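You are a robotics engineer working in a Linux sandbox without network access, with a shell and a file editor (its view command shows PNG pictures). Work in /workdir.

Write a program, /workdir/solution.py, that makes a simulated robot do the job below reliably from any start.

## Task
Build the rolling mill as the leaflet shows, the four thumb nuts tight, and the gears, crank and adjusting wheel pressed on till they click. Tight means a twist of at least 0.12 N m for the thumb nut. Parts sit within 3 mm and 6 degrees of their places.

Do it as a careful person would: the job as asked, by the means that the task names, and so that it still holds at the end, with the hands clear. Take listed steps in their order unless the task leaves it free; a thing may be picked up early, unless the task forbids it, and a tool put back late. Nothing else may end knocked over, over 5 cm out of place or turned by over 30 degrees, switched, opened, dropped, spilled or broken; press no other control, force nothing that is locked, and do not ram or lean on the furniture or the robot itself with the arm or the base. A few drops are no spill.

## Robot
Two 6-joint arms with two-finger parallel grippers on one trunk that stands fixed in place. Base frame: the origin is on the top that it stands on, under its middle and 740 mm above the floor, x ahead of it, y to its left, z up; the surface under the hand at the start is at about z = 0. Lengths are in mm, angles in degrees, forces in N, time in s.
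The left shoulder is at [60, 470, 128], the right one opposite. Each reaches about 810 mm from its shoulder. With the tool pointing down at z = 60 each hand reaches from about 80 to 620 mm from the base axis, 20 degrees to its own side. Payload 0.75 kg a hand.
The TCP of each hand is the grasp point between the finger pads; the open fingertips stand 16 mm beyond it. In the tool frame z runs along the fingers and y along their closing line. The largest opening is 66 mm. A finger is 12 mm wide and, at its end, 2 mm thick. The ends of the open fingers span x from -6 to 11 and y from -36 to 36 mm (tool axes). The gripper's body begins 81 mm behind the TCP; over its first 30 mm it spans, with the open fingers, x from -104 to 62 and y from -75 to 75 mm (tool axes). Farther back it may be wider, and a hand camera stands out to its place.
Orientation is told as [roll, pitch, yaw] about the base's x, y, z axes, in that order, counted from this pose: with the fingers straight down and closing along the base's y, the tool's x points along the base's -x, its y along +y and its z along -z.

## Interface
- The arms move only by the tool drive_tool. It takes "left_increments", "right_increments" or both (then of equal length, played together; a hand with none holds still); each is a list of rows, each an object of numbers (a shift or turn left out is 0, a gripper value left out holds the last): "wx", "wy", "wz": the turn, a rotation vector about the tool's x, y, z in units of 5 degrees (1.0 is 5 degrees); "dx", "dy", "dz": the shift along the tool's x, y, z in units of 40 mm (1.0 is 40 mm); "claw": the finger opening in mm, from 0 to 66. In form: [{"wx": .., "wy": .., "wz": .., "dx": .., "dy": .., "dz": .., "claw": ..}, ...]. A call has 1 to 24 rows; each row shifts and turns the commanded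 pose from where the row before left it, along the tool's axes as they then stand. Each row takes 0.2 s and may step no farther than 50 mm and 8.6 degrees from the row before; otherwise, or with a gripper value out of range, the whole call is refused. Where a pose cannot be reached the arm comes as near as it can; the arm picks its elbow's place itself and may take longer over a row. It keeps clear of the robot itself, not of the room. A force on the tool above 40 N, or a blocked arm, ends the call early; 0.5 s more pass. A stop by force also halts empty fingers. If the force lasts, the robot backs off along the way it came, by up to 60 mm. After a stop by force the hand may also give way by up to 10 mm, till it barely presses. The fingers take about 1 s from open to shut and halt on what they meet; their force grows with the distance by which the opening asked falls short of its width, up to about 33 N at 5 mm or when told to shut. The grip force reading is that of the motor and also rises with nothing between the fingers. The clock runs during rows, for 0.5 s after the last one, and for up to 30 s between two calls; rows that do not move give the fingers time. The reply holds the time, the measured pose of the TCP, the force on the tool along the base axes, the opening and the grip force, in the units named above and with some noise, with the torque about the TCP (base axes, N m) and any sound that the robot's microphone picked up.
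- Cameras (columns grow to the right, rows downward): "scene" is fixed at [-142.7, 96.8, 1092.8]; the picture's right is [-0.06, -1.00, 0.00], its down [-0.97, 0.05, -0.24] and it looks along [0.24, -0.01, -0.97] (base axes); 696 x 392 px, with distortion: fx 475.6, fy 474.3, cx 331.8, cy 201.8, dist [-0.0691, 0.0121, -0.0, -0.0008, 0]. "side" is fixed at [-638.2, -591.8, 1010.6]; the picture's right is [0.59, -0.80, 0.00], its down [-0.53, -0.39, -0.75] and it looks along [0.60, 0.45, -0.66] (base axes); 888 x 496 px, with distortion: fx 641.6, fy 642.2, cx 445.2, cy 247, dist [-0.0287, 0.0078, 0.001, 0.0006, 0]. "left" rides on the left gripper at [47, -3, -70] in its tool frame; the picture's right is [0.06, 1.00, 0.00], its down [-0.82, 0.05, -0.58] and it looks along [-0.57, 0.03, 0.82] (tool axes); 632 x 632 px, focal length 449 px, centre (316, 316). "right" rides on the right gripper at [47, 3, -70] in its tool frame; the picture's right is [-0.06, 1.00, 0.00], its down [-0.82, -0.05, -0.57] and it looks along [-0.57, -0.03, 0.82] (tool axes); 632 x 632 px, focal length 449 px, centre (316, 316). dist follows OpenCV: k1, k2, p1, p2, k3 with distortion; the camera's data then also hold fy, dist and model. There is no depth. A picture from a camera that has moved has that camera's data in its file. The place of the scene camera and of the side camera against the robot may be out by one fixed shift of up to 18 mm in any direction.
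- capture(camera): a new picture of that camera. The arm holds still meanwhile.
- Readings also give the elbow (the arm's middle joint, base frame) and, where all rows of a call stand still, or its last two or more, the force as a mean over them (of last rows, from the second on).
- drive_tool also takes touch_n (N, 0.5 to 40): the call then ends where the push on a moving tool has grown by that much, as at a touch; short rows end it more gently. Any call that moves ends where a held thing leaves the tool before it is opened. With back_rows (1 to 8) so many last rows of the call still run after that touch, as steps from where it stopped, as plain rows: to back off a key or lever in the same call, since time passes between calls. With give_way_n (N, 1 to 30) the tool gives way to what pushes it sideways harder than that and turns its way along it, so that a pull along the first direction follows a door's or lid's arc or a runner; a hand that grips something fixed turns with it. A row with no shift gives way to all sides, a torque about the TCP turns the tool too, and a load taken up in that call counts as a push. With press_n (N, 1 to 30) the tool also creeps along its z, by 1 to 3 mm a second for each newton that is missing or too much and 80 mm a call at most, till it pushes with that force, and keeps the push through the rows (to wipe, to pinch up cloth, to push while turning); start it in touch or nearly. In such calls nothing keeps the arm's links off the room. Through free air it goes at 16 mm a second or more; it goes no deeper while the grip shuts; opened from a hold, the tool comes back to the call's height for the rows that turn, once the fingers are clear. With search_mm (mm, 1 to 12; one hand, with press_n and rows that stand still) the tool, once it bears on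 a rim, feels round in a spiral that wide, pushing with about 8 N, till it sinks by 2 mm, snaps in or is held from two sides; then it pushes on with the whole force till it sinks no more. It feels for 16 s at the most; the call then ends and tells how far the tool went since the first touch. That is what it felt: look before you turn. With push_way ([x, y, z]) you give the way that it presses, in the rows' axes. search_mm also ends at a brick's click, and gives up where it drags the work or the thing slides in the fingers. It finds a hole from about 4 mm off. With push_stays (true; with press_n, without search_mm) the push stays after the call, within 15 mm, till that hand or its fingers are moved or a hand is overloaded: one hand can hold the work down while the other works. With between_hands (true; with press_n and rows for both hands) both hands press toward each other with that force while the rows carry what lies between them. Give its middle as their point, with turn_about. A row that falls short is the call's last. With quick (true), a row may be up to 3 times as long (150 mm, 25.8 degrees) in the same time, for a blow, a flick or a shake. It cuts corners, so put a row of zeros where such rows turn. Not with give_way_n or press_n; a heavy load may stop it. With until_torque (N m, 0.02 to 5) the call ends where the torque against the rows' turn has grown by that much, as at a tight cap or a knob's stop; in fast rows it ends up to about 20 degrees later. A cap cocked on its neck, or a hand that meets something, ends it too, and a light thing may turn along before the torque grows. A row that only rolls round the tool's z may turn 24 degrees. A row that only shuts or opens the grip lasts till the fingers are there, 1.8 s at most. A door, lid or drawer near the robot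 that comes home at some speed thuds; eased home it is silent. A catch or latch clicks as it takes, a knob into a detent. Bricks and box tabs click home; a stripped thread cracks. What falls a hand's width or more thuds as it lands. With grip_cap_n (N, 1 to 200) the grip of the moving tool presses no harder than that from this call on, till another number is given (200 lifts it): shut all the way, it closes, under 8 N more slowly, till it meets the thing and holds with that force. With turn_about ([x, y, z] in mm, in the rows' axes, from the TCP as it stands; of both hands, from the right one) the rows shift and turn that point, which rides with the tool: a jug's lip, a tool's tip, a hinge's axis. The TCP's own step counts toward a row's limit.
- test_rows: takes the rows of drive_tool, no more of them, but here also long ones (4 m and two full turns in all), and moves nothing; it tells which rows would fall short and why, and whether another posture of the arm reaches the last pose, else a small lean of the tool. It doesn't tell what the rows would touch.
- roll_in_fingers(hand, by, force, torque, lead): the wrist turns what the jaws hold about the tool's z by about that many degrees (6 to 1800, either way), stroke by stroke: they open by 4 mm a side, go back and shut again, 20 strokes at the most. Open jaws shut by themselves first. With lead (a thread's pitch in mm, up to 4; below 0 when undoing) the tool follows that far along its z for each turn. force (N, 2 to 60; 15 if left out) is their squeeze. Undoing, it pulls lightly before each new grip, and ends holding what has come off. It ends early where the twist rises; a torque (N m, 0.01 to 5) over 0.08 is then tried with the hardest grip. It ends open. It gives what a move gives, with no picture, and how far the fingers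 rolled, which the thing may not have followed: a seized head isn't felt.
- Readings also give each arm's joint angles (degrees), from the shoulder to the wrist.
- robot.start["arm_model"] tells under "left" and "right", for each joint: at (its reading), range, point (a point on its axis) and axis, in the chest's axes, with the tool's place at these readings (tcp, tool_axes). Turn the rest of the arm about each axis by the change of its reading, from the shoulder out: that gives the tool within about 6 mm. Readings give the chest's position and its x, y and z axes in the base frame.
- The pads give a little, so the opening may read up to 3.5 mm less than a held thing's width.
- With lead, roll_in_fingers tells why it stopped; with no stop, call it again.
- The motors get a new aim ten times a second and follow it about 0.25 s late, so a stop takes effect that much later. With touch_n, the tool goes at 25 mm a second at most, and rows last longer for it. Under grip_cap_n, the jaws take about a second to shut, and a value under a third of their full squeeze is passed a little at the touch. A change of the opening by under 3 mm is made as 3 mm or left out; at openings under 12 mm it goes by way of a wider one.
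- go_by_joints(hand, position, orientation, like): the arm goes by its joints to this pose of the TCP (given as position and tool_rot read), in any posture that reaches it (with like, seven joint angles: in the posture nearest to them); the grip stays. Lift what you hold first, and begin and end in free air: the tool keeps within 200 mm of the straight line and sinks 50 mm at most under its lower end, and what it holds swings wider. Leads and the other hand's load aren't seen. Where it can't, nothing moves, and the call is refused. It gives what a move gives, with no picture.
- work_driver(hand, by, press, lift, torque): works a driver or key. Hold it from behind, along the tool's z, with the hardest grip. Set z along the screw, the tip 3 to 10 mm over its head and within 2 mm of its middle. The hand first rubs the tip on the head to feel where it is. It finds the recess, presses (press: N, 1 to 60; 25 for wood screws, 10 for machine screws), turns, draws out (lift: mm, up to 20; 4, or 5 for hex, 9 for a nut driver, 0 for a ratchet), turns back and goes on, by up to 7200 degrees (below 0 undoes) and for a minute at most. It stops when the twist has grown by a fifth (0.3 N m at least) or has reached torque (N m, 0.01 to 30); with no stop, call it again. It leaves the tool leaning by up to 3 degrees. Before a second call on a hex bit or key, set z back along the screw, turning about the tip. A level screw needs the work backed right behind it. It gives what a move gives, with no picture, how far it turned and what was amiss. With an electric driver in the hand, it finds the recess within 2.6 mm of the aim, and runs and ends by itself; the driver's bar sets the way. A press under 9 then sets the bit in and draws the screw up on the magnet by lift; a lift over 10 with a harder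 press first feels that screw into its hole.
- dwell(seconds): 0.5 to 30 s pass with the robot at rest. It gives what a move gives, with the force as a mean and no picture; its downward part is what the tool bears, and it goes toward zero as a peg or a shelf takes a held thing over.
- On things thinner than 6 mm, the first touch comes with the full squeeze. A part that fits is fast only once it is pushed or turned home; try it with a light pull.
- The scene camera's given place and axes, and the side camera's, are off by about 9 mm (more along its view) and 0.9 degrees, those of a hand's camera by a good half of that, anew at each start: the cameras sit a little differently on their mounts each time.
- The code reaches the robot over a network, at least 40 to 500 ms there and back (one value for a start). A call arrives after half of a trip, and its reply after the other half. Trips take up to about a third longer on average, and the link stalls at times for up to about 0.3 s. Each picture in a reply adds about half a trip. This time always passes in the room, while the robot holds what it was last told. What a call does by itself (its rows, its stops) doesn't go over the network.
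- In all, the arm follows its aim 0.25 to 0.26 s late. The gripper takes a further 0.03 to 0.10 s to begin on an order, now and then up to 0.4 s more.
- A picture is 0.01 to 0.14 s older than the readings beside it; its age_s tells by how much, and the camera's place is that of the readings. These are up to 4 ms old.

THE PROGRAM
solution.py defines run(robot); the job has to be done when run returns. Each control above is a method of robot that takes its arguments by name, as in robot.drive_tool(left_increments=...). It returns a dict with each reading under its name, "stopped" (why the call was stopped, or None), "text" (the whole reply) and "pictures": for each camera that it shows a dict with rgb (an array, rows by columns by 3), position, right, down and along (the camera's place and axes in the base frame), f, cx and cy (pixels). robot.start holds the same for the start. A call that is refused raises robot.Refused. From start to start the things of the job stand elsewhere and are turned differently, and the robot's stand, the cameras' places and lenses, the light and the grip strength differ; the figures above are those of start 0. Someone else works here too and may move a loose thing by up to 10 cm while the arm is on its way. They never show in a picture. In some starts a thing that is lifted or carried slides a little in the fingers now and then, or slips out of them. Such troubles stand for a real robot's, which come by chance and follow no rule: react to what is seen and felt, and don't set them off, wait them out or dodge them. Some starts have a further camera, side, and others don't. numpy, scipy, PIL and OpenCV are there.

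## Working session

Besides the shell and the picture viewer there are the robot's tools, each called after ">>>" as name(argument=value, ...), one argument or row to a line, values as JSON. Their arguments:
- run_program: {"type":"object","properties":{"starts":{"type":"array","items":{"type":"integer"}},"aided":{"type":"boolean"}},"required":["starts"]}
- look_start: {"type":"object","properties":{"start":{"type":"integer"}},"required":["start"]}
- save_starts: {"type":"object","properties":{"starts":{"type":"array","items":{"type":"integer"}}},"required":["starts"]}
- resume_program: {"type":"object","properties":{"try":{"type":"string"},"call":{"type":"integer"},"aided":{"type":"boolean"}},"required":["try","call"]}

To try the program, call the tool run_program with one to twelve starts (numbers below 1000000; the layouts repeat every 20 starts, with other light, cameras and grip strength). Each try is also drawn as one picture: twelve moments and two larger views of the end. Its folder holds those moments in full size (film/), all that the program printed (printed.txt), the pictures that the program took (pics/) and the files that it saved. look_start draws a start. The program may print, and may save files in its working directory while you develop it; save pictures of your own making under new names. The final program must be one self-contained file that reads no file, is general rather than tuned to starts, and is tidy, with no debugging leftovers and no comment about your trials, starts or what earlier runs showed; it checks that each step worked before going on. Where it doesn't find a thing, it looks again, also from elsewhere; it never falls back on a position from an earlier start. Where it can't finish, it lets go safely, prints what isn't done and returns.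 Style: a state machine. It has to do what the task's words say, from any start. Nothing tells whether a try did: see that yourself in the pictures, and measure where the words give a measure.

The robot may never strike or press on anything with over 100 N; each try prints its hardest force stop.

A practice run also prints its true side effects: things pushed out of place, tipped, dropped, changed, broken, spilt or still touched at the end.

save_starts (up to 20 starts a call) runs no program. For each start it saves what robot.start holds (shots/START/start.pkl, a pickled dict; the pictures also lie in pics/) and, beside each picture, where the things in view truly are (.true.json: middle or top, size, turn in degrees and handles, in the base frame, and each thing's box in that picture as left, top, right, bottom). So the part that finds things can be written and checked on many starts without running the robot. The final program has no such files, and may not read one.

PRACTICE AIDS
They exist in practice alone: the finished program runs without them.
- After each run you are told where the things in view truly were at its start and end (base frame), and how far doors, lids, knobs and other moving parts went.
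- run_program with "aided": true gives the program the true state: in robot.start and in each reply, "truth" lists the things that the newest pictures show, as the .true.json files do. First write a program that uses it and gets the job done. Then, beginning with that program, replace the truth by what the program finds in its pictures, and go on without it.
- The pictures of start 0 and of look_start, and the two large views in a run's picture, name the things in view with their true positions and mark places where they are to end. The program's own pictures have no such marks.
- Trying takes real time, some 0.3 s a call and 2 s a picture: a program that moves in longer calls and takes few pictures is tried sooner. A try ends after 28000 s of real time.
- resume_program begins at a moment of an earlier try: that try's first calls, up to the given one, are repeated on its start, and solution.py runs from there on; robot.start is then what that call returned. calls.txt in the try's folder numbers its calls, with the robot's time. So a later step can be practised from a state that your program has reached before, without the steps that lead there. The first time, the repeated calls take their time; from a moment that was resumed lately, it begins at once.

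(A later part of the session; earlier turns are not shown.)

```bash
cd /workdir && ls -la . src dev && wc -l src/*.py && cat src/00_head.py src/10_geometry.py src/20_shape.py src/30_parts.py
```

```text
.:
total 88
drwxr-xr-x  8 agent agent  4096 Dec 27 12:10 .
drwxr-xr-x 22 root  root   4096 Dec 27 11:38 ..
drwxr-xr-x  2 agent agent  4096 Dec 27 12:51 dev
drwxr-xr-x  2 agent agent  4096 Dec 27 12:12 pics
drwxr-xr-x 18 agent agent  4096 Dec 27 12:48 runs
drwxr-xr-x 22 agent agent  4096 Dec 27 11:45 shots
-rw-r--r--  1 agent agent 55984 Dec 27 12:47 solution.py
drwxr-xr-x  2 agent agent  4096 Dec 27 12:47 src
drwxr-xr-x  3 agent agent  4096 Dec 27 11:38 start0

dev:
total 64
drwxr-xr-x 2 agent agent 4096 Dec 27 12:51 .
drwxr-xr-x 8 agent agent 4096 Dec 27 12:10 ..
-rw-r--r-- 1 agent agent 1224 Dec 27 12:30 base.py
-rw-r--r-- 1 agent agent  329 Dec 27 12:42 build.py
-rw-r--r-- 1 agent agent  530 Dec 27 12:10 geo0.py
-rw-r--r-- 1 agent agent 2692 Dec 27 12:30 geo1.py
-rw-r--r-- 1 agent agent 3373 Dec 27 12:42 hooks.py
-rw-r--r-- 1 agent agent 1145 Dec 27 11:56 kin.py
-rw-r--r-- 1 agent agent  849 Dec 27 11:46 lib0.py
-rw-r--r-- 1 agent agent 2569 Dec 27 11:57 lib1.py
-rw-r--r-- 1 agent agent  687 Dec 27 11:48 mont.py
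-rw-r--r-- 1 agent agent 1161 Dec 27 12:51 replay.py
-rw-r--r-- 1 agent agent 3921 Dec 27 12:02 sfm.py
-rw-r--r-- 1 agent agent  414 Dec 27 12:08 show.py
-rw-r--r-- 1 agent agent  605 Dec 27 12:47 x_collect.py
-rw-r--r-- 1 agent agent  605 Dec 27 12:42 x_survey.py

src:
total 76
drwxr-xr-x 2 agent agent  4096 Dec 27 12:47 .
drwxr-xr-x 8 agent agent  4096 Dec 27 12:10 ..
-rw-r--r-- 1 agent agent   582 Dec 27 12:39 00_head.py
-rw-r--r-- 1 agent agent  1783 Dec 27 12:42 10_geometry.py
-rw-r--r-- 1 agent agent  6061 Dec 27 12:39 20_shape.py
-rw-r--r-- 1 agent agent  6337 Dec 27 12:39 30_parts.py
-rw-r--r-- 1 agent agent 10424 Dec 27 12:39 40_view.py
-rw-r--r-- 1 agent agent  2902 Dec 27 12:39 50_belief.py
-rw-r--r-- 1 agent agent  3251 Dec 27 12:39 55_joints.py
-rw-r--r-- 1 agent agent 10267 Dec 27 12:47 60_hand.py
-rw-r--r-- 1 agent agent 10397 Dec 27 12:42 70_bench.py
   17 src/00_head.py
   74 src/10_geometry.py
  117 src/20_shape.py
  157 src/30_parts.py
  187 src/40_view.py
   80 src/50_belief.py
   68 src/55_joints.py
  204 src/60_hand.py
  206 src/70_bench.py
 1110 total
"""Builds the rolling mill of the leaflet with two soft-jointed arms.

Every thing is found by fitting its edges in the hand cameras' pictures.  One Kalman filter holds
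the things' poses together with the errors of the arms and cameras, so each part is aimed at its
place as the hand that holds it sees both.  A state machine takes the leaflet's steps in order and
checks each before the next.  Lengths are in mm, angles in degrees, forces in N.
"""

import dataclasses
import functools
import itertools

import cv2
import numpy as np
from scipy.spatial.transform import Rotation


# ---------------------------------------------------------------- geometry

X, Y, Z = np.eye(3)


def unit(v):
    return v / np.maximum(np.linalg.norm(v, axis=-1, keepdims=True), 1e-9)


def turn(axis, degrees):
    """A 4 x 4 turn about an axis through the origin."""
    pose = np.eye(4)
    pose[:3, :3] = cv2.Rodrigues(np.asarray(axis, float) * np.radians(degrees))[0]
    return pose


def shift(x=0.0, y=0.0, z=0.0):
    pose = np.eye(4)
    pose[:3, 3] = x, y, z
    return pose


def inverse(pose):
    back = np.eye(4)
    back[:3, :3] = pose[:3, :3].T
    back[:3, 3] = -pose[:3, :3].T @ pose[:3, 3]
    return back


def apply(pose, points):
    return points @ pose[:3, :3].T + pose[:3, 3]


def from_twist(twist):
    """The pose for six numbers: a shift in mm and a rotation vector in degrees."""
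    return shift(*twist[:3]) @ turn(twist[3:], 1.0)


def to_twist(pose):
    return np.r_[pose[:3, 3], Rotation.from_matrix(pose[:3, :3]).as_rotvec(degrees=True)]


def apart(a, b):
    """Distance and angle between two poses."""
    twist = to_twist(inverse(a) @ b)
    return np.linalg.norm(twist[:3]), np.linalg.norm(twist[3:])


def between(a, b, share):
    return a @ from_twist(share * to_twist(inverse(a) @ b))


def heading(pose):
    return np.degrees(np.arctan2(pose[1, 0], pose[0, 0]))


def wrapped(degrees, period=360.0):
    return (degrees + period / 2) % period - period / 2


def spread(*sigmas):
    return np.diag(np.square(np.array(sigmas, float)))


def carried(pose):
    """Takes a small twist in the axes of `pose` to the same motion in its parent's axes."""
    rot = pose[:3, :3]
    return np.block([[rot, np.radians(np.cross(pose[:3, 3], rot.T).T)], [np.zeros((3, 3)), rot]])


def raised(pose, height):
    return shift(z=height) @ pose


# ---------------------------------------------------------------- shapes

class Shape:
    """A thing as the camera finds it: points along its edges, and solids that hide what lies behind."""

    def __init__(self, spacing=1.5):
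        self.spacing = spacing
        self.runs = []
        self.boxes = []
        self.rods = []

    def count(self, length):
        return max(2, int(length / self.spacing))

    def add(self, points, along, outward=(0, 0, 0), radius=0.0, side=0, weight=1.0, bright=0):
        """`bright` is 1 where the edge's left, seen from outside, is the brighter side, and -1 for its right."""
        n = len(points)
        self.runs.append(np.column_stack([
            points, np.broadcast_to(along, (n, 3)), np.broadcast_to(outward, (n, 3)),
            np.tile([radius, side, weight, len(self.runs), bright], (n, 1))]))

    def line(self, a, b, **kind):
        a, b = np.array(a, float), np.array(b, float)
        n = self.count(np.linalg.norm(b - a))
        self.add(a + np.outer((np.arange(n) + 0.5) / n, b - a), unit(b - a), **kind)

    def loop(self, corners, **kind):
        for a, b in zip(corners, corners[1:] + corners[:1]):
            self.line(a, b, **kind)

    def ring(self, axis, centre, radius, arc=(0, 360), **kind):
        u, v = np.eye(3)[(axis + 1) % 3], np.eye(3)[(axis + 2) % 3]
        pieces = max(1, round((arc[1] - arc[0]) / 90))
        ends = np.radians(np.linspace(*arc, pieces + 1))
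        for first, last in zip(ends, ends[1:]):
            n = self.count(1.3 * radius * (last - first)) + 1
            angle = (first + (last - first) * (np.arange(n) + 0.5) / n)[:, None]
            self.add(centre + radius * (np.cos(angle) * u + np.sin(angle) * v),
                     np.cos(angle) * v - np.sin(angle) * u, **kind)

    def solid(self, low, high, inset=0.3):
        self.boxes.append((np.array(low, float) + inset, np.array(high, float) - inset))

    def box(self, low, high, rounding=0.0, foot=0.5, weight=1.0):
        """A block with its twelve edges; `foot` weighs those that it stands on."""
        self.solid(low, high, 0.3 + 0.35 * rounding)
        core = np.array([np.add(low, rounding), np.subtract(high, rounding)])
        for axis, first, second in itertools.product(range(3), (0, 1), (0, 1)):
            ends, outward = core.copy(), np.zeros(3)
            for other, end in (((axis + 1) % 3, first), ((axis + 2) % 3, second)):
                ends[:, other] = core[end, other]
                outward[other] = 2 * end - 1
            share = foot if outward[2] < 0 else 1.0
            if share:
                self.line(*ends, outward=unit(outward), radius=rounding, weight=weight * share)

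    def rod(self, axis, start, length, radius, rims=(1.0, 1.0), weight=1.0):
        """A cylinder with its two flanks and, as `rims` weighs them, its two rims."""
        start = np.array(start, float)
        end = start + length * np.eye(3)[axis]
        self.rods.append((axis, start, length, radius))
        for side in (-1, 1) if weight else ():
            self.line(start, end, radius=radius, side=side, weight=weight)
        for centre, share in zip((start, end), rims):
            if share:
                self.ring(axis, centre, radius, weight=share)

    def table(self):
        return np.vstack(self.runs)

    def outline(self, eye):
        """Where the edges lie as seen from `eye`: points, directions, and which of them face it."""
        points, along, outward = self.table[:, 0:3], self.table[:, 3:6], self.table[:, 6:9]
        radius, side = self.table[:, 9:10], self.table[:, 10:11]
        sight = eye - points
        sight -= along * np.sum(sight * along, axis=1, keepdims=True)
        sine = np.minimum(radius / np.maximum(np.linalg.norm(sight, axis=1, keepdims=True), 1e-6), 1)
        sight = unit(sight)
        across = np.cross(along, sight)
        lean = np.sum(across * outward, axis=1, keepdims=True)
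        across = across * np.where(side, side, np.sign(lean)) * np.sqrt(1 - sine ** 2) + sight * sine
        grazed = (side != 0) | (np.abs(lean) > 0.707)
        facing = grazed[:, 0] | (np.sum(sight * outward, axis=1) >= 0)
        return points + radius * np.where(grazed, across, outward), along, facing

    def hides(self, points, eye):
        """Which of the points this thing's solids keep from `eye`."""
        way = eye - points + 1e-7
        first = 0.5 / np.linalg.norm(way, axis=1)
        hidden = np.zeros(len(points), bool)
        for low, high in self.boxes:
            a, b = (low - points) / way, (high - points) / way
            hidden |= np.maximum(np.minimum(a, b).max(1), first) < np.minimum(np.maximum(a, b).min(1), 1)
        for axis, start, length, radius in self.rods:
            others = [(axis + 1) % 3, (axis + 2) % 3]
            offset, flat = (points - start)[:, others], way[:, others]
            square = np.sum(flat ** 2, axis=1)
            middle = -np.sum(offset * flat, axis=1) / square
            depth = middle ** 2 - (np.sum(offset ** 2, axis=1) - (radius - 0.25) ** 2) / square
            half = np.sqrt(np.maximum(depth, 0))
            a = (start[axis] + 0.25 - points[:, axis]) / way[:, axis]
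            b = a + (length - 0.5) / way[:, axis]
            hidden |= (np.maximum.reduce([middle - half, np.minimum(a, b), first])
                       < np.minimum(np.minimum(middle + half, np.maximum(a, b)), 1))
        return hidden

    def distance(self, points):
        """How far the points lie from this thing's solids."""
        gaps = [np.maximum(low - points, points - high) for low, high in self.boxes]
        for axis, start, length, radius in self.rods:
            offset = np.roll(points - start, -axis, axis=-1)
            gaps.append(np.stack([np.abs(offset[..., 0] - length / 2) - length / 2,
                                  np.hypot(offset[..., 1], offset[..., 2]) - radius], axis=-1))
        return np.min([np.linalg.norm(np.maximum(gap, 0), axis=-1) + np.minimum(gap.max(axis=-1), 0) for gap in gaps], axis=0)


# ---------------------------------------------------------------- the mill's parts
# Upright parts have their origin under their middle, rollers in the middle of the barrel.
# The frame's x runs along the rollers to the drive side; its nameplate faces -y.

POSTS = list(itertools.product((-40, 40), (-22, 22)))
POST_TOP = 145.2
TRAY_FLOOR = 6.0


def frame_shape(posts):
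    shape = Shape(2.0)
    shape.box((-61.8, -54.8, 0), (61.8, 54.8, 10), rounding=1.3)
    shape.box((-51.3, -33.1, 6), (51.3, 33.1, 50), rounding=3.4, foot=0)
    shape.loop([(x, -33.2, z) for x, z in ((-35.2, 17.8), (35.2, 17.8), (35.2, 43.3), (-35.2, 43.3))])
    for x, y in itertools.product((-48, 48), (-44, 44)):
        shape.loop([(x + 6.26 * np.sin(a), y + 6.26 * np.cos(a), 17) for a in np.arange(6) * np.pi / 3])
        shape.rod(2, (x, y, 10), 7, 5.6, rims=(0, 0), weight=0)
    for x, y in posts:
        shape.rod(2, (x, y, 50), 82, 4, rims=(0, 0))
        shape.rod(2, (x, y, 132), POST_TOP - 132.7, 4, rims=(0, 0), weight=0.5)
        shape.ring(2, (x, y, POST_TOP), 3, weight=1.5)
    return shape


def block_shape(height, notch_below, notch_above):
    shape = Shape()
    half, end, notch = 8.9, 29.85, 7.4
    shape.solid((-9, -notch - 1, notch * notch_below), (9, notch + 1, height - notch * notch_above))
    for side in (-1, 1):
        shape.solid((-9, min(side * notch, side * 30), 0), (9, max(side * notch, side * 30), height))
        shape.ring(2, (0, side * 22, height - 1), 4.4, bright=-1, weight=1.5)
        for y in (-end, end):
            shape.line((side * half, y, 0), (side * half, y, height))
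    for z, notched, arc, weight in ((0, notch_below, (0, 180), 0.6), (height, notch_above, (180, 360), 1.0)):
        for first, last in ((-end, -notch), (notch, end)) if notched else ((-end, end),):
            shape.loop([(-half, first, z), (half, first, z), (half, last, z), (-half, last, z)], weight=weight)
        for x in (-half, half) if notched else ():
            shape.ring(0, (x, 0, z), notch, arc)
    return shape


def roller_shape(tip, grooves=()):
    shape = Shape()
    shape.rod(0, (-29.5, 0, 0), 59, 15.9)
    shape.rod(0, (-52, 0, 0), 22.5, 7, rims=(1, 0))
    shape.rod(0, (29.5, 0, 0), 21.5, 7, rims=(0, 1))
    shape.rod(0, (51, 0, 0), tip - 51, 5, rims=(0, 1))
    for x in grooves:
        shape.ring(0, (x, 0, 0), 15.9, weight=0.3)
    return shape


def yoke_shape():
    shape = Shape()
    quarter = [(48.9, 29.9), (31.1, 29.9), (31.1, 14.9)]
    half = quarter + [(-x, y) for x, y in reversed(quarter)]
    corners = half + [(-x, -y) for x, y in half]
    shape.loop([(x, y, 0) for x, y in corners], weight=0.6)
    shape.loop([(x, y, 11.7) for x, y in corners])
    for x, y in corners:
        shape.line((x, y, 0), (x, y, 11.7))
    for x, y in POSTS:
        shape.ring(2, (x, y, 10.8), 4.4, bright=-1, weight=1.5)
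    shape.solid((-32, -15, 0), (32, 15, 11.7))
    shape.solid((-49, -30, 0), (-31, 30, 11.7))
    shape.solid((31, -30, 0), (49, 30, 11.7))
    shape.rod(2, (0, 0, 11.7), 8.3, 10.3, rims=(0.5, 1))
    shape.rod(2, (0, 0, 20), 11.3, 4, rims=(0, 0))
    shape.ring(2, (0, 0, 32), 3.3)
    return shape


def nut_shape():
    shape = Shape(1.0)
    shape.rod(2, (0, 0, 0), 12.8, 10.45, rims=(0.5, 0))
    shape.ring(2, (0, 0, 14), 9.45)
    shape.ring(2, (0, 0, 12.7), 4.3, bright=-1, weight=2)
    return shape


def add_hub(shape, foot):
    shape.rod(2, (0, 0, foot), 13.6 - foot, 10.3, rims=(0.5, 1))
    shape.ring(2, (0, 0, 13.5), 5.15, bright=-1, weight=2)


def gear_shape():
    shape = Shape(1.0)
    shape.rod(2, (0, 0, 0), 8, 16.6, rims=(0.3, 0.6), weight=0.5)
    add_hub(shape, 8)
    return shape


def crank_shape():
    shape = Shape()
    add_hub(shape, 0)
    shape.box((7, -6.9, 0), (54.7, 6.9, 6.6), rounding=1.0)
    shape.rod(2, (46.8, 0, 9), 40, 7.8, rims=(0, 0))
    shape.ring(2, (46.8, 0, 53.7), 5.5, weight=0.5)
    return shape


def wheel_shape():
    shape = Shape(1.2)
    shape.rod(2, (0, 0, 0), 13, 10, rims=(0, 0), weight=0)
    shape.rod(2, (0, 0, 13), 10, 21.85, rims=(0.7, 1))
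    shape.ring(2, (0, 0, 25.3), 20, weight=0.4)
    for angle in range(0, 360, 18):
        tick = apply(turn(Z, angle), np.array([(14, -0.45, 25.5), (18.3, -0.45, 25.5), (18.3, 0.45, 25.5), (14, 0.45, 25.5)]))
        shape.line(*tick[:2], bright=1)
        shape.line(*tick[2:], bright=1)
    return shape


@dataclasses.dataclass(eq=False)
class Kind:
    """A sort of part: its looks, the turn after which they repeat, and how high its origin rests."""
    name: str
    shape: Shape
    colour: str
    spots: list
    period: float
    rest: float = 0.0


def around(radius, height):
    return [(radius, 0, height), (0, radius, height), (-radius, 0, height), (0, -radius, height)]


def on_block(height):
    return [(x, y, height) for x in (-4, 4) for y in (-12, 12)]


ON_ROLLER = [(x, 0, 16) for x in (-22, -14, -6)] + [(40, 0, 7)]
PLINTH = Kind("frame", frame_shape([]), "green", [(x, y, 50) for x in (-22, 22) for y in (-15, 15)], 360)
FRAME = dataclasses.replace(PLINTH, shape=frame_shape(POSTS))
BEARING = Kind("bottom bearing", block_shape(20, False, True), "copper", on_block(20), 180)
SPACER = Kind("spacer bearing", block_shape(33, True, True), "brass", on_block(33), 180)
PRESSURE = Kind("pressure block", block_shape(21, True, False), "grey", on_block(21), 180)
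PLAIN = Kind("plain roller", roller_shape(81.5), "grey", ON_ROLLER, 360, 16)
GROOVED = Kind("grooved roller", roller_shape(64.7, (1.1, 7.1, 13.5, 16, 21.2, 24.5)), "grey", ON_ROLLER, 360, 16)
YOKE = Kind("yoke", yoke_shape(), "green", [(x, 0, 11.7) for x in (-40, -26, 26, 40)], 180)
NUT = Kind("thumb nut", nut_shape(), "brass", around(7.4, 14), 0)
GEAR = Kind("gear", gear_shape(), "grey", around(8, 14), 0)
CRANK = Kind("crank", crank_shape(), "red", around(8, 14), 360)
WHEEL = Kind("adjusting wheel", wheel_shape(), "black", around(7, 25), 18)

COLOURS = {
    # bounds on log(red / green), log(green / blue) and the brightness against the picture's median
    "green": ((-2.0, -0.15), (-0.05, 1.0), (0.1, 9)),
    "red": ((0.55, 4.0), (-0.4, 0.5), (0.1, 9)),
    "copper": ((0.17, 1.1), (0.05, 0.9), (0.3, 9)),
    "brass": ((-0.05, 0.35), (0.12, 2.5), (0.3, 9)),
    "grey": ((-0.18, 0.12), (-0.25, 0.13), (0.7, 9)),
    "black": ((-0.3, 0.25), (-0.35, 0.25), (0, 1.1)),
}
```

```bash
cd /workdir && cat src/40_view.py src/50_belief.py src/55_joints.py
```

```text
# ---------------------------------------------------------------- fitting shapes to pictures

DRAWS = 1.3 * np.random.default_rng(0).standard_normal((1500, 6))


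@dataclasses.dataclass
class Fit:
    """A shape's pose in one picture, how well its edges were met, and what they tell about it."""
    pose: np.ndarray
    score: float = 0.0
    seen: float = 0.0
    information: np.ndarray = None
    pull: np.ndarray = None


class View:
    """One picture, the camera's pose, and the things known to stand in it."""

    def __init__(self, picture, pose):
        self.rgb = picture["rgb"]
        self.pose = pose
        self.focal = picture["f"]
        self.centre = np.array([picture["cx"], picture["cy"]]) - 0.5
        self.size = np.array(self.rgb.shape[1::-1])
        self.blind = np.zeros(self.rgb.shape[:2], np.uint8)
        self.standing = []
        image = cv2.GaussianBlur(np.sqrt(self.rgb.astype(np.float32) + 10), (0, 0), 0.7)
        self.slope = [cv2.Scharr(image, cv2.CV_32F, *way) for way in ((1, 0), (0, 1))]
        grain = np.percentile(np.sum(self.slope[0][::3, ::3] ** 2 + self.slope[1][::3, ::3] ** 2, axis=2), 40)
        self.slope = [s / (np.sqrt(grain) + 0.7) for s in self.slope]

    def pixels(self, points):
        """Pixels of points given in the camera's axes."""
        return points[..., :2] / np.maximum(points[..., 2:], 5.0) * self.focal + self.centre

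    def project(self, points):
        return self.pixels(apply(inverse(self.pose), points))

    def shows(self, pixels, border=3):
        inside = np.all((pixels > border) & (pixels < self.size - 1 - border), axis=-1)
        at = np.where(inside[..., None], pixels + 0.5, 0).astype(int)
        return inside & (self.blind[at[..., 1], at[..., 0]] == 0)

    def visible(self, shape, pose):
        """The edge points of a shape that this picture shows: points, directions, rows of its table."""
        eye = inverse(pose) @ self.pose[:, 3]
        points, along, facing = shape.outline(eye[:3])
        rows = np.flatnonzero(facing & self.shows(self.project(apply(pose, points))))
        rows = rows[~shape.hides(points[rows], eye[:3])]
        for other, other_pose in self.standing:
            back = inverse(other_pose)
            rows = rows[~other.hides(apply(back @ pose, points[rows]), (back @ self.pose)[:3, 3])]
        return points[rows], along[rows], rows

    def linearise(self, pose, points, along):
        """Pixels of edge points, the edges' normals there, and how a twist of the pose moves them."""
        local = inverse(self.pose) @ pose
        placed = apply(local, points)
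        pixels = self.pixels(placed)
        run = self.pixels(placed + 0.1 * along @ local[:3, :3].T) - pixels
        normals = unit(run[:, ::-1] * [1, -1])
        depth = np.maximum(placed[:, 2:], 5.0)
        outward = -np.sum(normals * (pixels - self.centre), axis=1, keepdims=True)
        rate = np.hstack([normals * self.focal, outward]) / depth @ local[:3, :3]
        return pixels, normals, np.hstack([rate, np.radians(np.cross(points, rate))]), np.linalg.norm(run, axis=1) * 10

    def edges(self, pixels, normals, bright, reach):
        """Along each normal: the offsets at which the picture has an edge of that direction, and its clarity."""
        offsets = np.arange(-np.ceil(reach) - 1, np.ceil(reach) + 1.5, 0.5)
        line = pixels[:, None] + offsets[None, :, None] * normals[:, None]
        tangent = (normals[:, ::-1] * [1, -1])[:, None]
        gx, gy = (sum(cv2.remap(s, (line + k * tangent).astype(np.float32), None, cv2.INTER_LINEAR,
                                borderMode=cv2.BORDER_REPLICATE) for k in (-1.2, 0, 1.2)) / 3 for s in self.slope)
        nx, ny = normals[:, 0, None, None], normals[:, 1, None, None]
        rise = gx * nx + gy * ny
        height = np.linalg.norm(rise, axis=2) * (rise.sum(axis=2) * bright[:, None] >= 0)
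        skew = np.linalg.norm(gx * ny - gy * nx, axis=2)[:, 1:-1]
        before, here, after = height[:, :-2], height[:, 1:-1], height[:, 2:]
        peak = (here >= before) & (here > after) & self.shows(line[:, 1:-1], 1)
        fine = 0.25 * (before - after) / np.minimum(before - 2 * here + after, -1e-6)
        clarity = np.maximum(here - 1.5 * skew, 0) ** 2
        return offsets[1:-1] + np.clip(fine, -0.5, 0.5), np.where(peak, clarity / (clarity + 4.0), 0)

    def match(self, pixels, normals, bright, blur):
        """The likeliest edge near each point: its offset, and the trust that it earns."""
        offsets, clarity = self.edges(pixels, normals, bright, 2.5 * blur)
        likely = clarity ** 2 * np.exp(-0.5 * (offsets / blur) ** 2)
        total = likely.sum(axis=1)
        return np.sum(likely * offsets, axis=1) / (total + 1e-9), total / (total + 0.15)

    def fit(self, shape, prior, doubt, start=None, blurs=(4, 3, 2, 1.5, 1, 1, 0.8)):
        """Draws a shape onto the picture's edges, held to `prior` with the covariance `doubt`."""
        pose = prior if start is None else start
        stiffness = np.linalg.inv(doubt)
        for step, blur in enumerate(blurs):
            if step % 2 == 0:
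                points, along, rows = self.visible(shape, pose)
                if len(rows) < 8:
                    return Fit(pose)
            pixels, normals, rates, stretch = self.linearise(pose, points, along)
            offsets, trust = self.match(pixels, normals, shape.table[rows, 13], blur)
            length = shape.table[rows, 11] * np.minimum(stretch * shape.spacing, 5.0)
            runs = shape.table[rows, 12].astype(int)
            weights = length * trust
            weights = weights / (15.0 + np.bincount(runs, weights)[runs]) / (0.4 * blur) ** 2
            information = rates.T @ (rates * weights[:, None])
            pull = rates.T @ (weights * offsets)
            twist = np.linalg.solve(information + stiffness, pull - stiffness @ to_twist(inverse(prior) @ pose))
            pose = pose @ from_twist(twist)
        return Fit(pose, np.sum(length * trust) / np.sum(length), np.sum(length), information, pull - information @ twist)

    def field(self):
        """The edges' directions as doubled angles, blurred so that a rough pose already meets them."""
        gx, gy = self.slope
        xx, yy, xy = np.sum(gx * gx, axis=2), np.sum(gy * gy, axis=2), np.sum(gx * gy, axis=2)
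        field = np.dstack([xx - yy, 2 * xy]) * ((self.blind == 0) / (xx + yy + 16))[..., None]
        return cv2.GaussianBlur(field.astype(np.float32), (0, 0), 2.0)

    def scan(self, shape, pose, twists):
        """Rough scores of a shape at many small twists off a pose."""
        points, along, rows = self.visible(shape, pose)
        if len(rows) < 20:
            return np.zeros(len(twists))
        points, along, rows = (values[::len(rows) // 120 + 1] for values in (points, along, rows))
        _, normals, _, stretch = self.linearise(pose, points, along)
        moved = points + twists[:, None, :3] + np.cross(np.radians(twists[:, None, 3:]), points)
        field = cv2.remap(self.field, self.project(apply(pose, moved)).astype(np.float32), None, cv2.INTER_LINEAR)
        nx, ny = normals.T
        weights = shape.table[rows, 11] * np.minimum(stretch * shape.spacing, 5.0)
        return (field[..., 0] * (nx * nx - ny * ny) + field[..., 1] * 2 * nx * ny) @ weights / weights.sum()

    def locate(self, shape, prior, doubt):
        """The best fit of a shape that is expected at `prior`, begun from several likely poses."""
        points, along, rows = self.visible(shape, prior)
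        if len(rows) < 20:
            return Fit(prior)
        rates = self.linearise(prior, points, along)[2]
        root = np.linalg.cholesky(doubt)
        starts = [np.zeros(6)]
        if np.sqrt(np.mean(np.sum((rates @ root) ** 2, axis=1))) > 1.5:
            twists = DRAWS @ root.T
            scores = self.scan(shape, prior, twists) - 0.002 * np.sum(DRAWS ** 2, axis=1)
            for twist in twists[np.argsort(-scores)[:12]]:
                if len(starts) < 4 and all(np.std(rates @ (twist - other)) > 2.5 for other in starts):
                    starts.append(twist)
        fits = [self.fit(shape, prior, doubt, prior @ from_twist(twist)) for twist in starts]
        strain = [np.sum(np.linalg.solve(root, to_twist(inverse(prior) @ fit.pose)) ** 2) for fit in fits]
        return fits[np.argmax([fit.score - 0.002 * cost for fit, cost in zip(fits, strain)])]

    def tones(self):
        red, green, blue = np.moveaxis(cv2.blur(self.rgb.astype(np.float32), (3, 3)) + 2, 2, 0)
        brightness = np.maximum(red, green)
        return np.dstack([np.log(red / green), np.log(green / blue), brightness / np.median(brightness[self.blind == 0])])

    def coloured(self, colour, points):
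        """Which of the points show a colour."""
        pixels = self.project(points)
        shown = self.shows(pixels)
        at = np.where(shown[..., None], pixels + 0.5, 0).astype(int)
        tones = self.tones[at[..., 1], at[..., 0]]
        low, high = np.transpose(COLOURS[colour])
        return shown & np.all((tones > low) & (tones < high), axis=-1)

    def search(self, kind, low, high, level, headings, most):
        """The likeliest poses of a kind of part that rests at `level` between the corners `low` and `high`."""
        side = 32
        grid = np.array([(x, y, 0) for x in range(1 - side // 2, side // 2, 2) for y in range(1 - side // 2, side // 2, 2)])
        found = []
        for x, y in itertools.product(*(np.arange(a + side / 2, b + side / 2, side) for a, b in zip(low, high))):
            for angle in headings:
                pose = shift(x, y, level + kind.rest) @ turn(Z, angle)
                spots = apply(pose, np.array(kind.spots))
                steps = grid[self.coloured(kind.colour, grid[:, None] + spots).mean(axis=1) > 0.7]
                if len(steps):
                    scores = self.scan(kind.shape, pose, np.hstack([steps @ pose[:3, :3], 0 * steps]))
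                    found.append((scores.max(), shift(*steps[scores.argmax()]) @ pose))
        poses = []
        for score, pose in sorted(found, key=lambda entry: -entry[0]):
            if score > 0.08 and all(gap > 5 or angle > 20 for gap, angle in (apart(pose, other) for other in poses)):
                poses.append(pose)
                if len(poses) == most:
                    break
        return poses


# ---------------------------------------------------------------- what is believed

PICTURE_DOUBT = spread(0.15, 0.15, 0.25, 0.05, 0.05, 0.05)


class Belief:
    """A Kalman filter over a tree of poses: joints, tools, cameras, the frame and its parts."""

    def __init__(self):
        self.nodes = []
        self.doubt = np.zeros((0, 0))

    def enlist(self, node):
        self.nodes.append(node)
        self.doubt = np.pad(self.doubt, (0, 6))
        return slice(len(self.doubt) - 6, len(self.doubt))

    def rates(self, node):
        """How the state's errors move a node, as a twist in the base frame."""
        rates = np.zeros((6, len(self.doubt)))
        while node is not None:
            rates[:, node.slot] = node.own_rates()
            node = node.parent
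        return rates

    def relation(self, camera, node):
        """The rates of a node's pose as a camera sees it, and the doubt of that pose and of a picture of it."""
        rates = carried(inverse(node.pose)) @ (self.rates(node) - self.rates(camera))
        lens = carried(inverse(node.pose) @ camera.pose)
        return rates, rates @ self.doubt @ rates.T, lens @ PICTURE_DOUBT @ lens.T

    def learn(self, camera, node, fit):
        """Takes in what a fit tells about a node and the camera that saw it."""
        rates, known, noise = self.relation(camera, node)
        surprise = fit.pull - fit.information @ to_twist(inverse(fit.pose) @ node.pose)
        gain = self.doubt @ rates.T @ np.linalg.inv(np.eye(6) + fit.information @ (known + noise))
        change = gain @ surprise
        self.doubt = self.doubt - gain @ fit.information @ rates @ self.doubt
        self.doubt = (self.doubt + self.doubt.T) / 2
        for each in self.nodes:
            each.nudge(change[each.slot])


class Node:
    """A pose that is known only roughly, relative to a parent (None for the base frame)."""

    def __init__(self, belief, parent, local, doubt):
        self.belief = belief
        self.slot = belief.enlist(self)
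        self.attach(parent, local, doubt)

    def attach(self, parent, local, doubt):
        self.parent, self.local = parent, local
        self.fade(0.0, doubt)

    def fade(self, kept, doubt):
        """Keeps only a share of what is known about this node, and adds a doubt."""
        self.belief.doubt[self.slot] *= kept
        self.belief.doubt[:, self.slot] *= kept
        self.belief.doubt[self.slot, self.slot] += doubt

    @property
    def pose(self):
        return self.local if self.parent is None else self.parent.pose @ self.local

    def own_rates(self):
        return carried(self.pose)

    def nudge(self, twist):
        self.local = self.local @ from_twist(twist)


class Thing(Node):
    """The frame or one of its parts."""

    def __init__(self, belief, kind, pose, doubt):
        super().__init__(belief, None, pose, doubt)
        self.kind = kind


# ---------------------------------------------------------------- the arms' kinematics
# A posture is the six angles waist, shoulder, elbow, forearm roll, wrist pitch and wrist roll.

UPPER_ARM = np.array([59.55, 0, 300.0])
FOREARM, HAND_LENGTH = 300.0, 199.7
JOINT_RANGE = np.array([[-175, -104, 2, -175, -105, -175], [175, 70, 178, 175, 126, 175]])
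DOWNWARD = turn(Y, 180)


class Joints(Node):
    """An arm's joints: their readings, and the offsets by which the true angles differ from them."""

    def __init__(self, belief, sign):
        super().__init__(belief, None, np.zeros(6), spread(*[2.5] * 6))
        self.sign = sign
        self.shoulder = np.array([60, -470 * sign, 128.0])
        self.axes = [sign * Z, Y, Y, sign * X, Y, sign * X]
        self.read = np.zeros(6)

    def chain(self, angles):
        """The pose of each joint's link, and last the tool's."""
        links = [shift(*self.shoulder), np.eye(4), shift(*UPPER_ARM) @ turn(Y, -90), shift(FOREARM), np.eye(4), np.eye(4)]
        poses = [np.eye(4)]
        for link, axis, angle in zip(links, self.axes, angles):
            poses.append(poses[-1] @ link @ turn(axis, angle))
        return poses[1:] + [poses[-1] @ shift(HAND_LENGTH) @ turn(Y, 90)]

    def place(self, angles):
        return self.chain(angles)[-1]

    def solve(self, pose, wrist_up):
        """The angles that put the tool at a pose, with the wrist bent down or up; None beyond reach."""
        wrist = apply(pose, -HAND_LENGTH * Z) - self.shoulder
        out, span, upper = np.hypot(*wrist[:2]), np.linalg.norm(wrist), np.linalg.norm(UPPER_ARM)
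        cosine = (upper ** 2 + span ** 2 - FOREARM ** 2) / (2 * upper * span)
        if abs(cosine) > 1:
            return None
        lean = np.arctan2(out, wrist[2]) - np.arccos(cosine)
        waist, shoulder, slope = np.degrees([
            np.arctan2(wrist[1], wrist[0]), lean - np.arctan2(UPPER_ARM[0], UPPER_ARM[2]),
            np.arctan2(upper * np.cos(lean) - wrist[2], out - upper * np.sin(lean))])
        rest = turn(Y, -slope) @ turn(Z, -waist) @ pose @ turn(Y, -90)
        bend = -1 if wrist_up else 1
        roll, pitch, spin = np.degrees([
            np.arctan2(bend * rest[1, 0], -bend * rest[2, 0]), bend * np.arccos(np.clip(rest[0, 0], -1, 1)),
            np.arctan2(bend * rest[0, 1], bend * rest[0, 2])])
        return np.array([self.sign * waist, shoulder, slope - shoulder + 90, self.sign * roll, pitch, self.sign * spin])

    def nearest(self, pose, like):
        """Of the angles that put the tool at a pose, those nearest to `like`; None beyond reach."""
        both = [self.solve(pose, wrist_up) for wrist_up in (False, True)]
        return None if both[0] is None else min(both, key=lambda angles: np.abs(angles - like).sum())

    def screws(self, angles):
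        """The twist in the base frame that one degree of each joint gives the tool."""
        return np.column_stack([carried(link) @ np.r_[0, 0, 0, axis] for link, axis in zip(self.chain(angles), self.axes)])

    @property
    def pose(self):
        return self.place(self.read + self.local)

    def own_rates(self):
        return self.screws(self.read + self.local)

    def nudge(self, twist):
        self.local = self.local + twist
```

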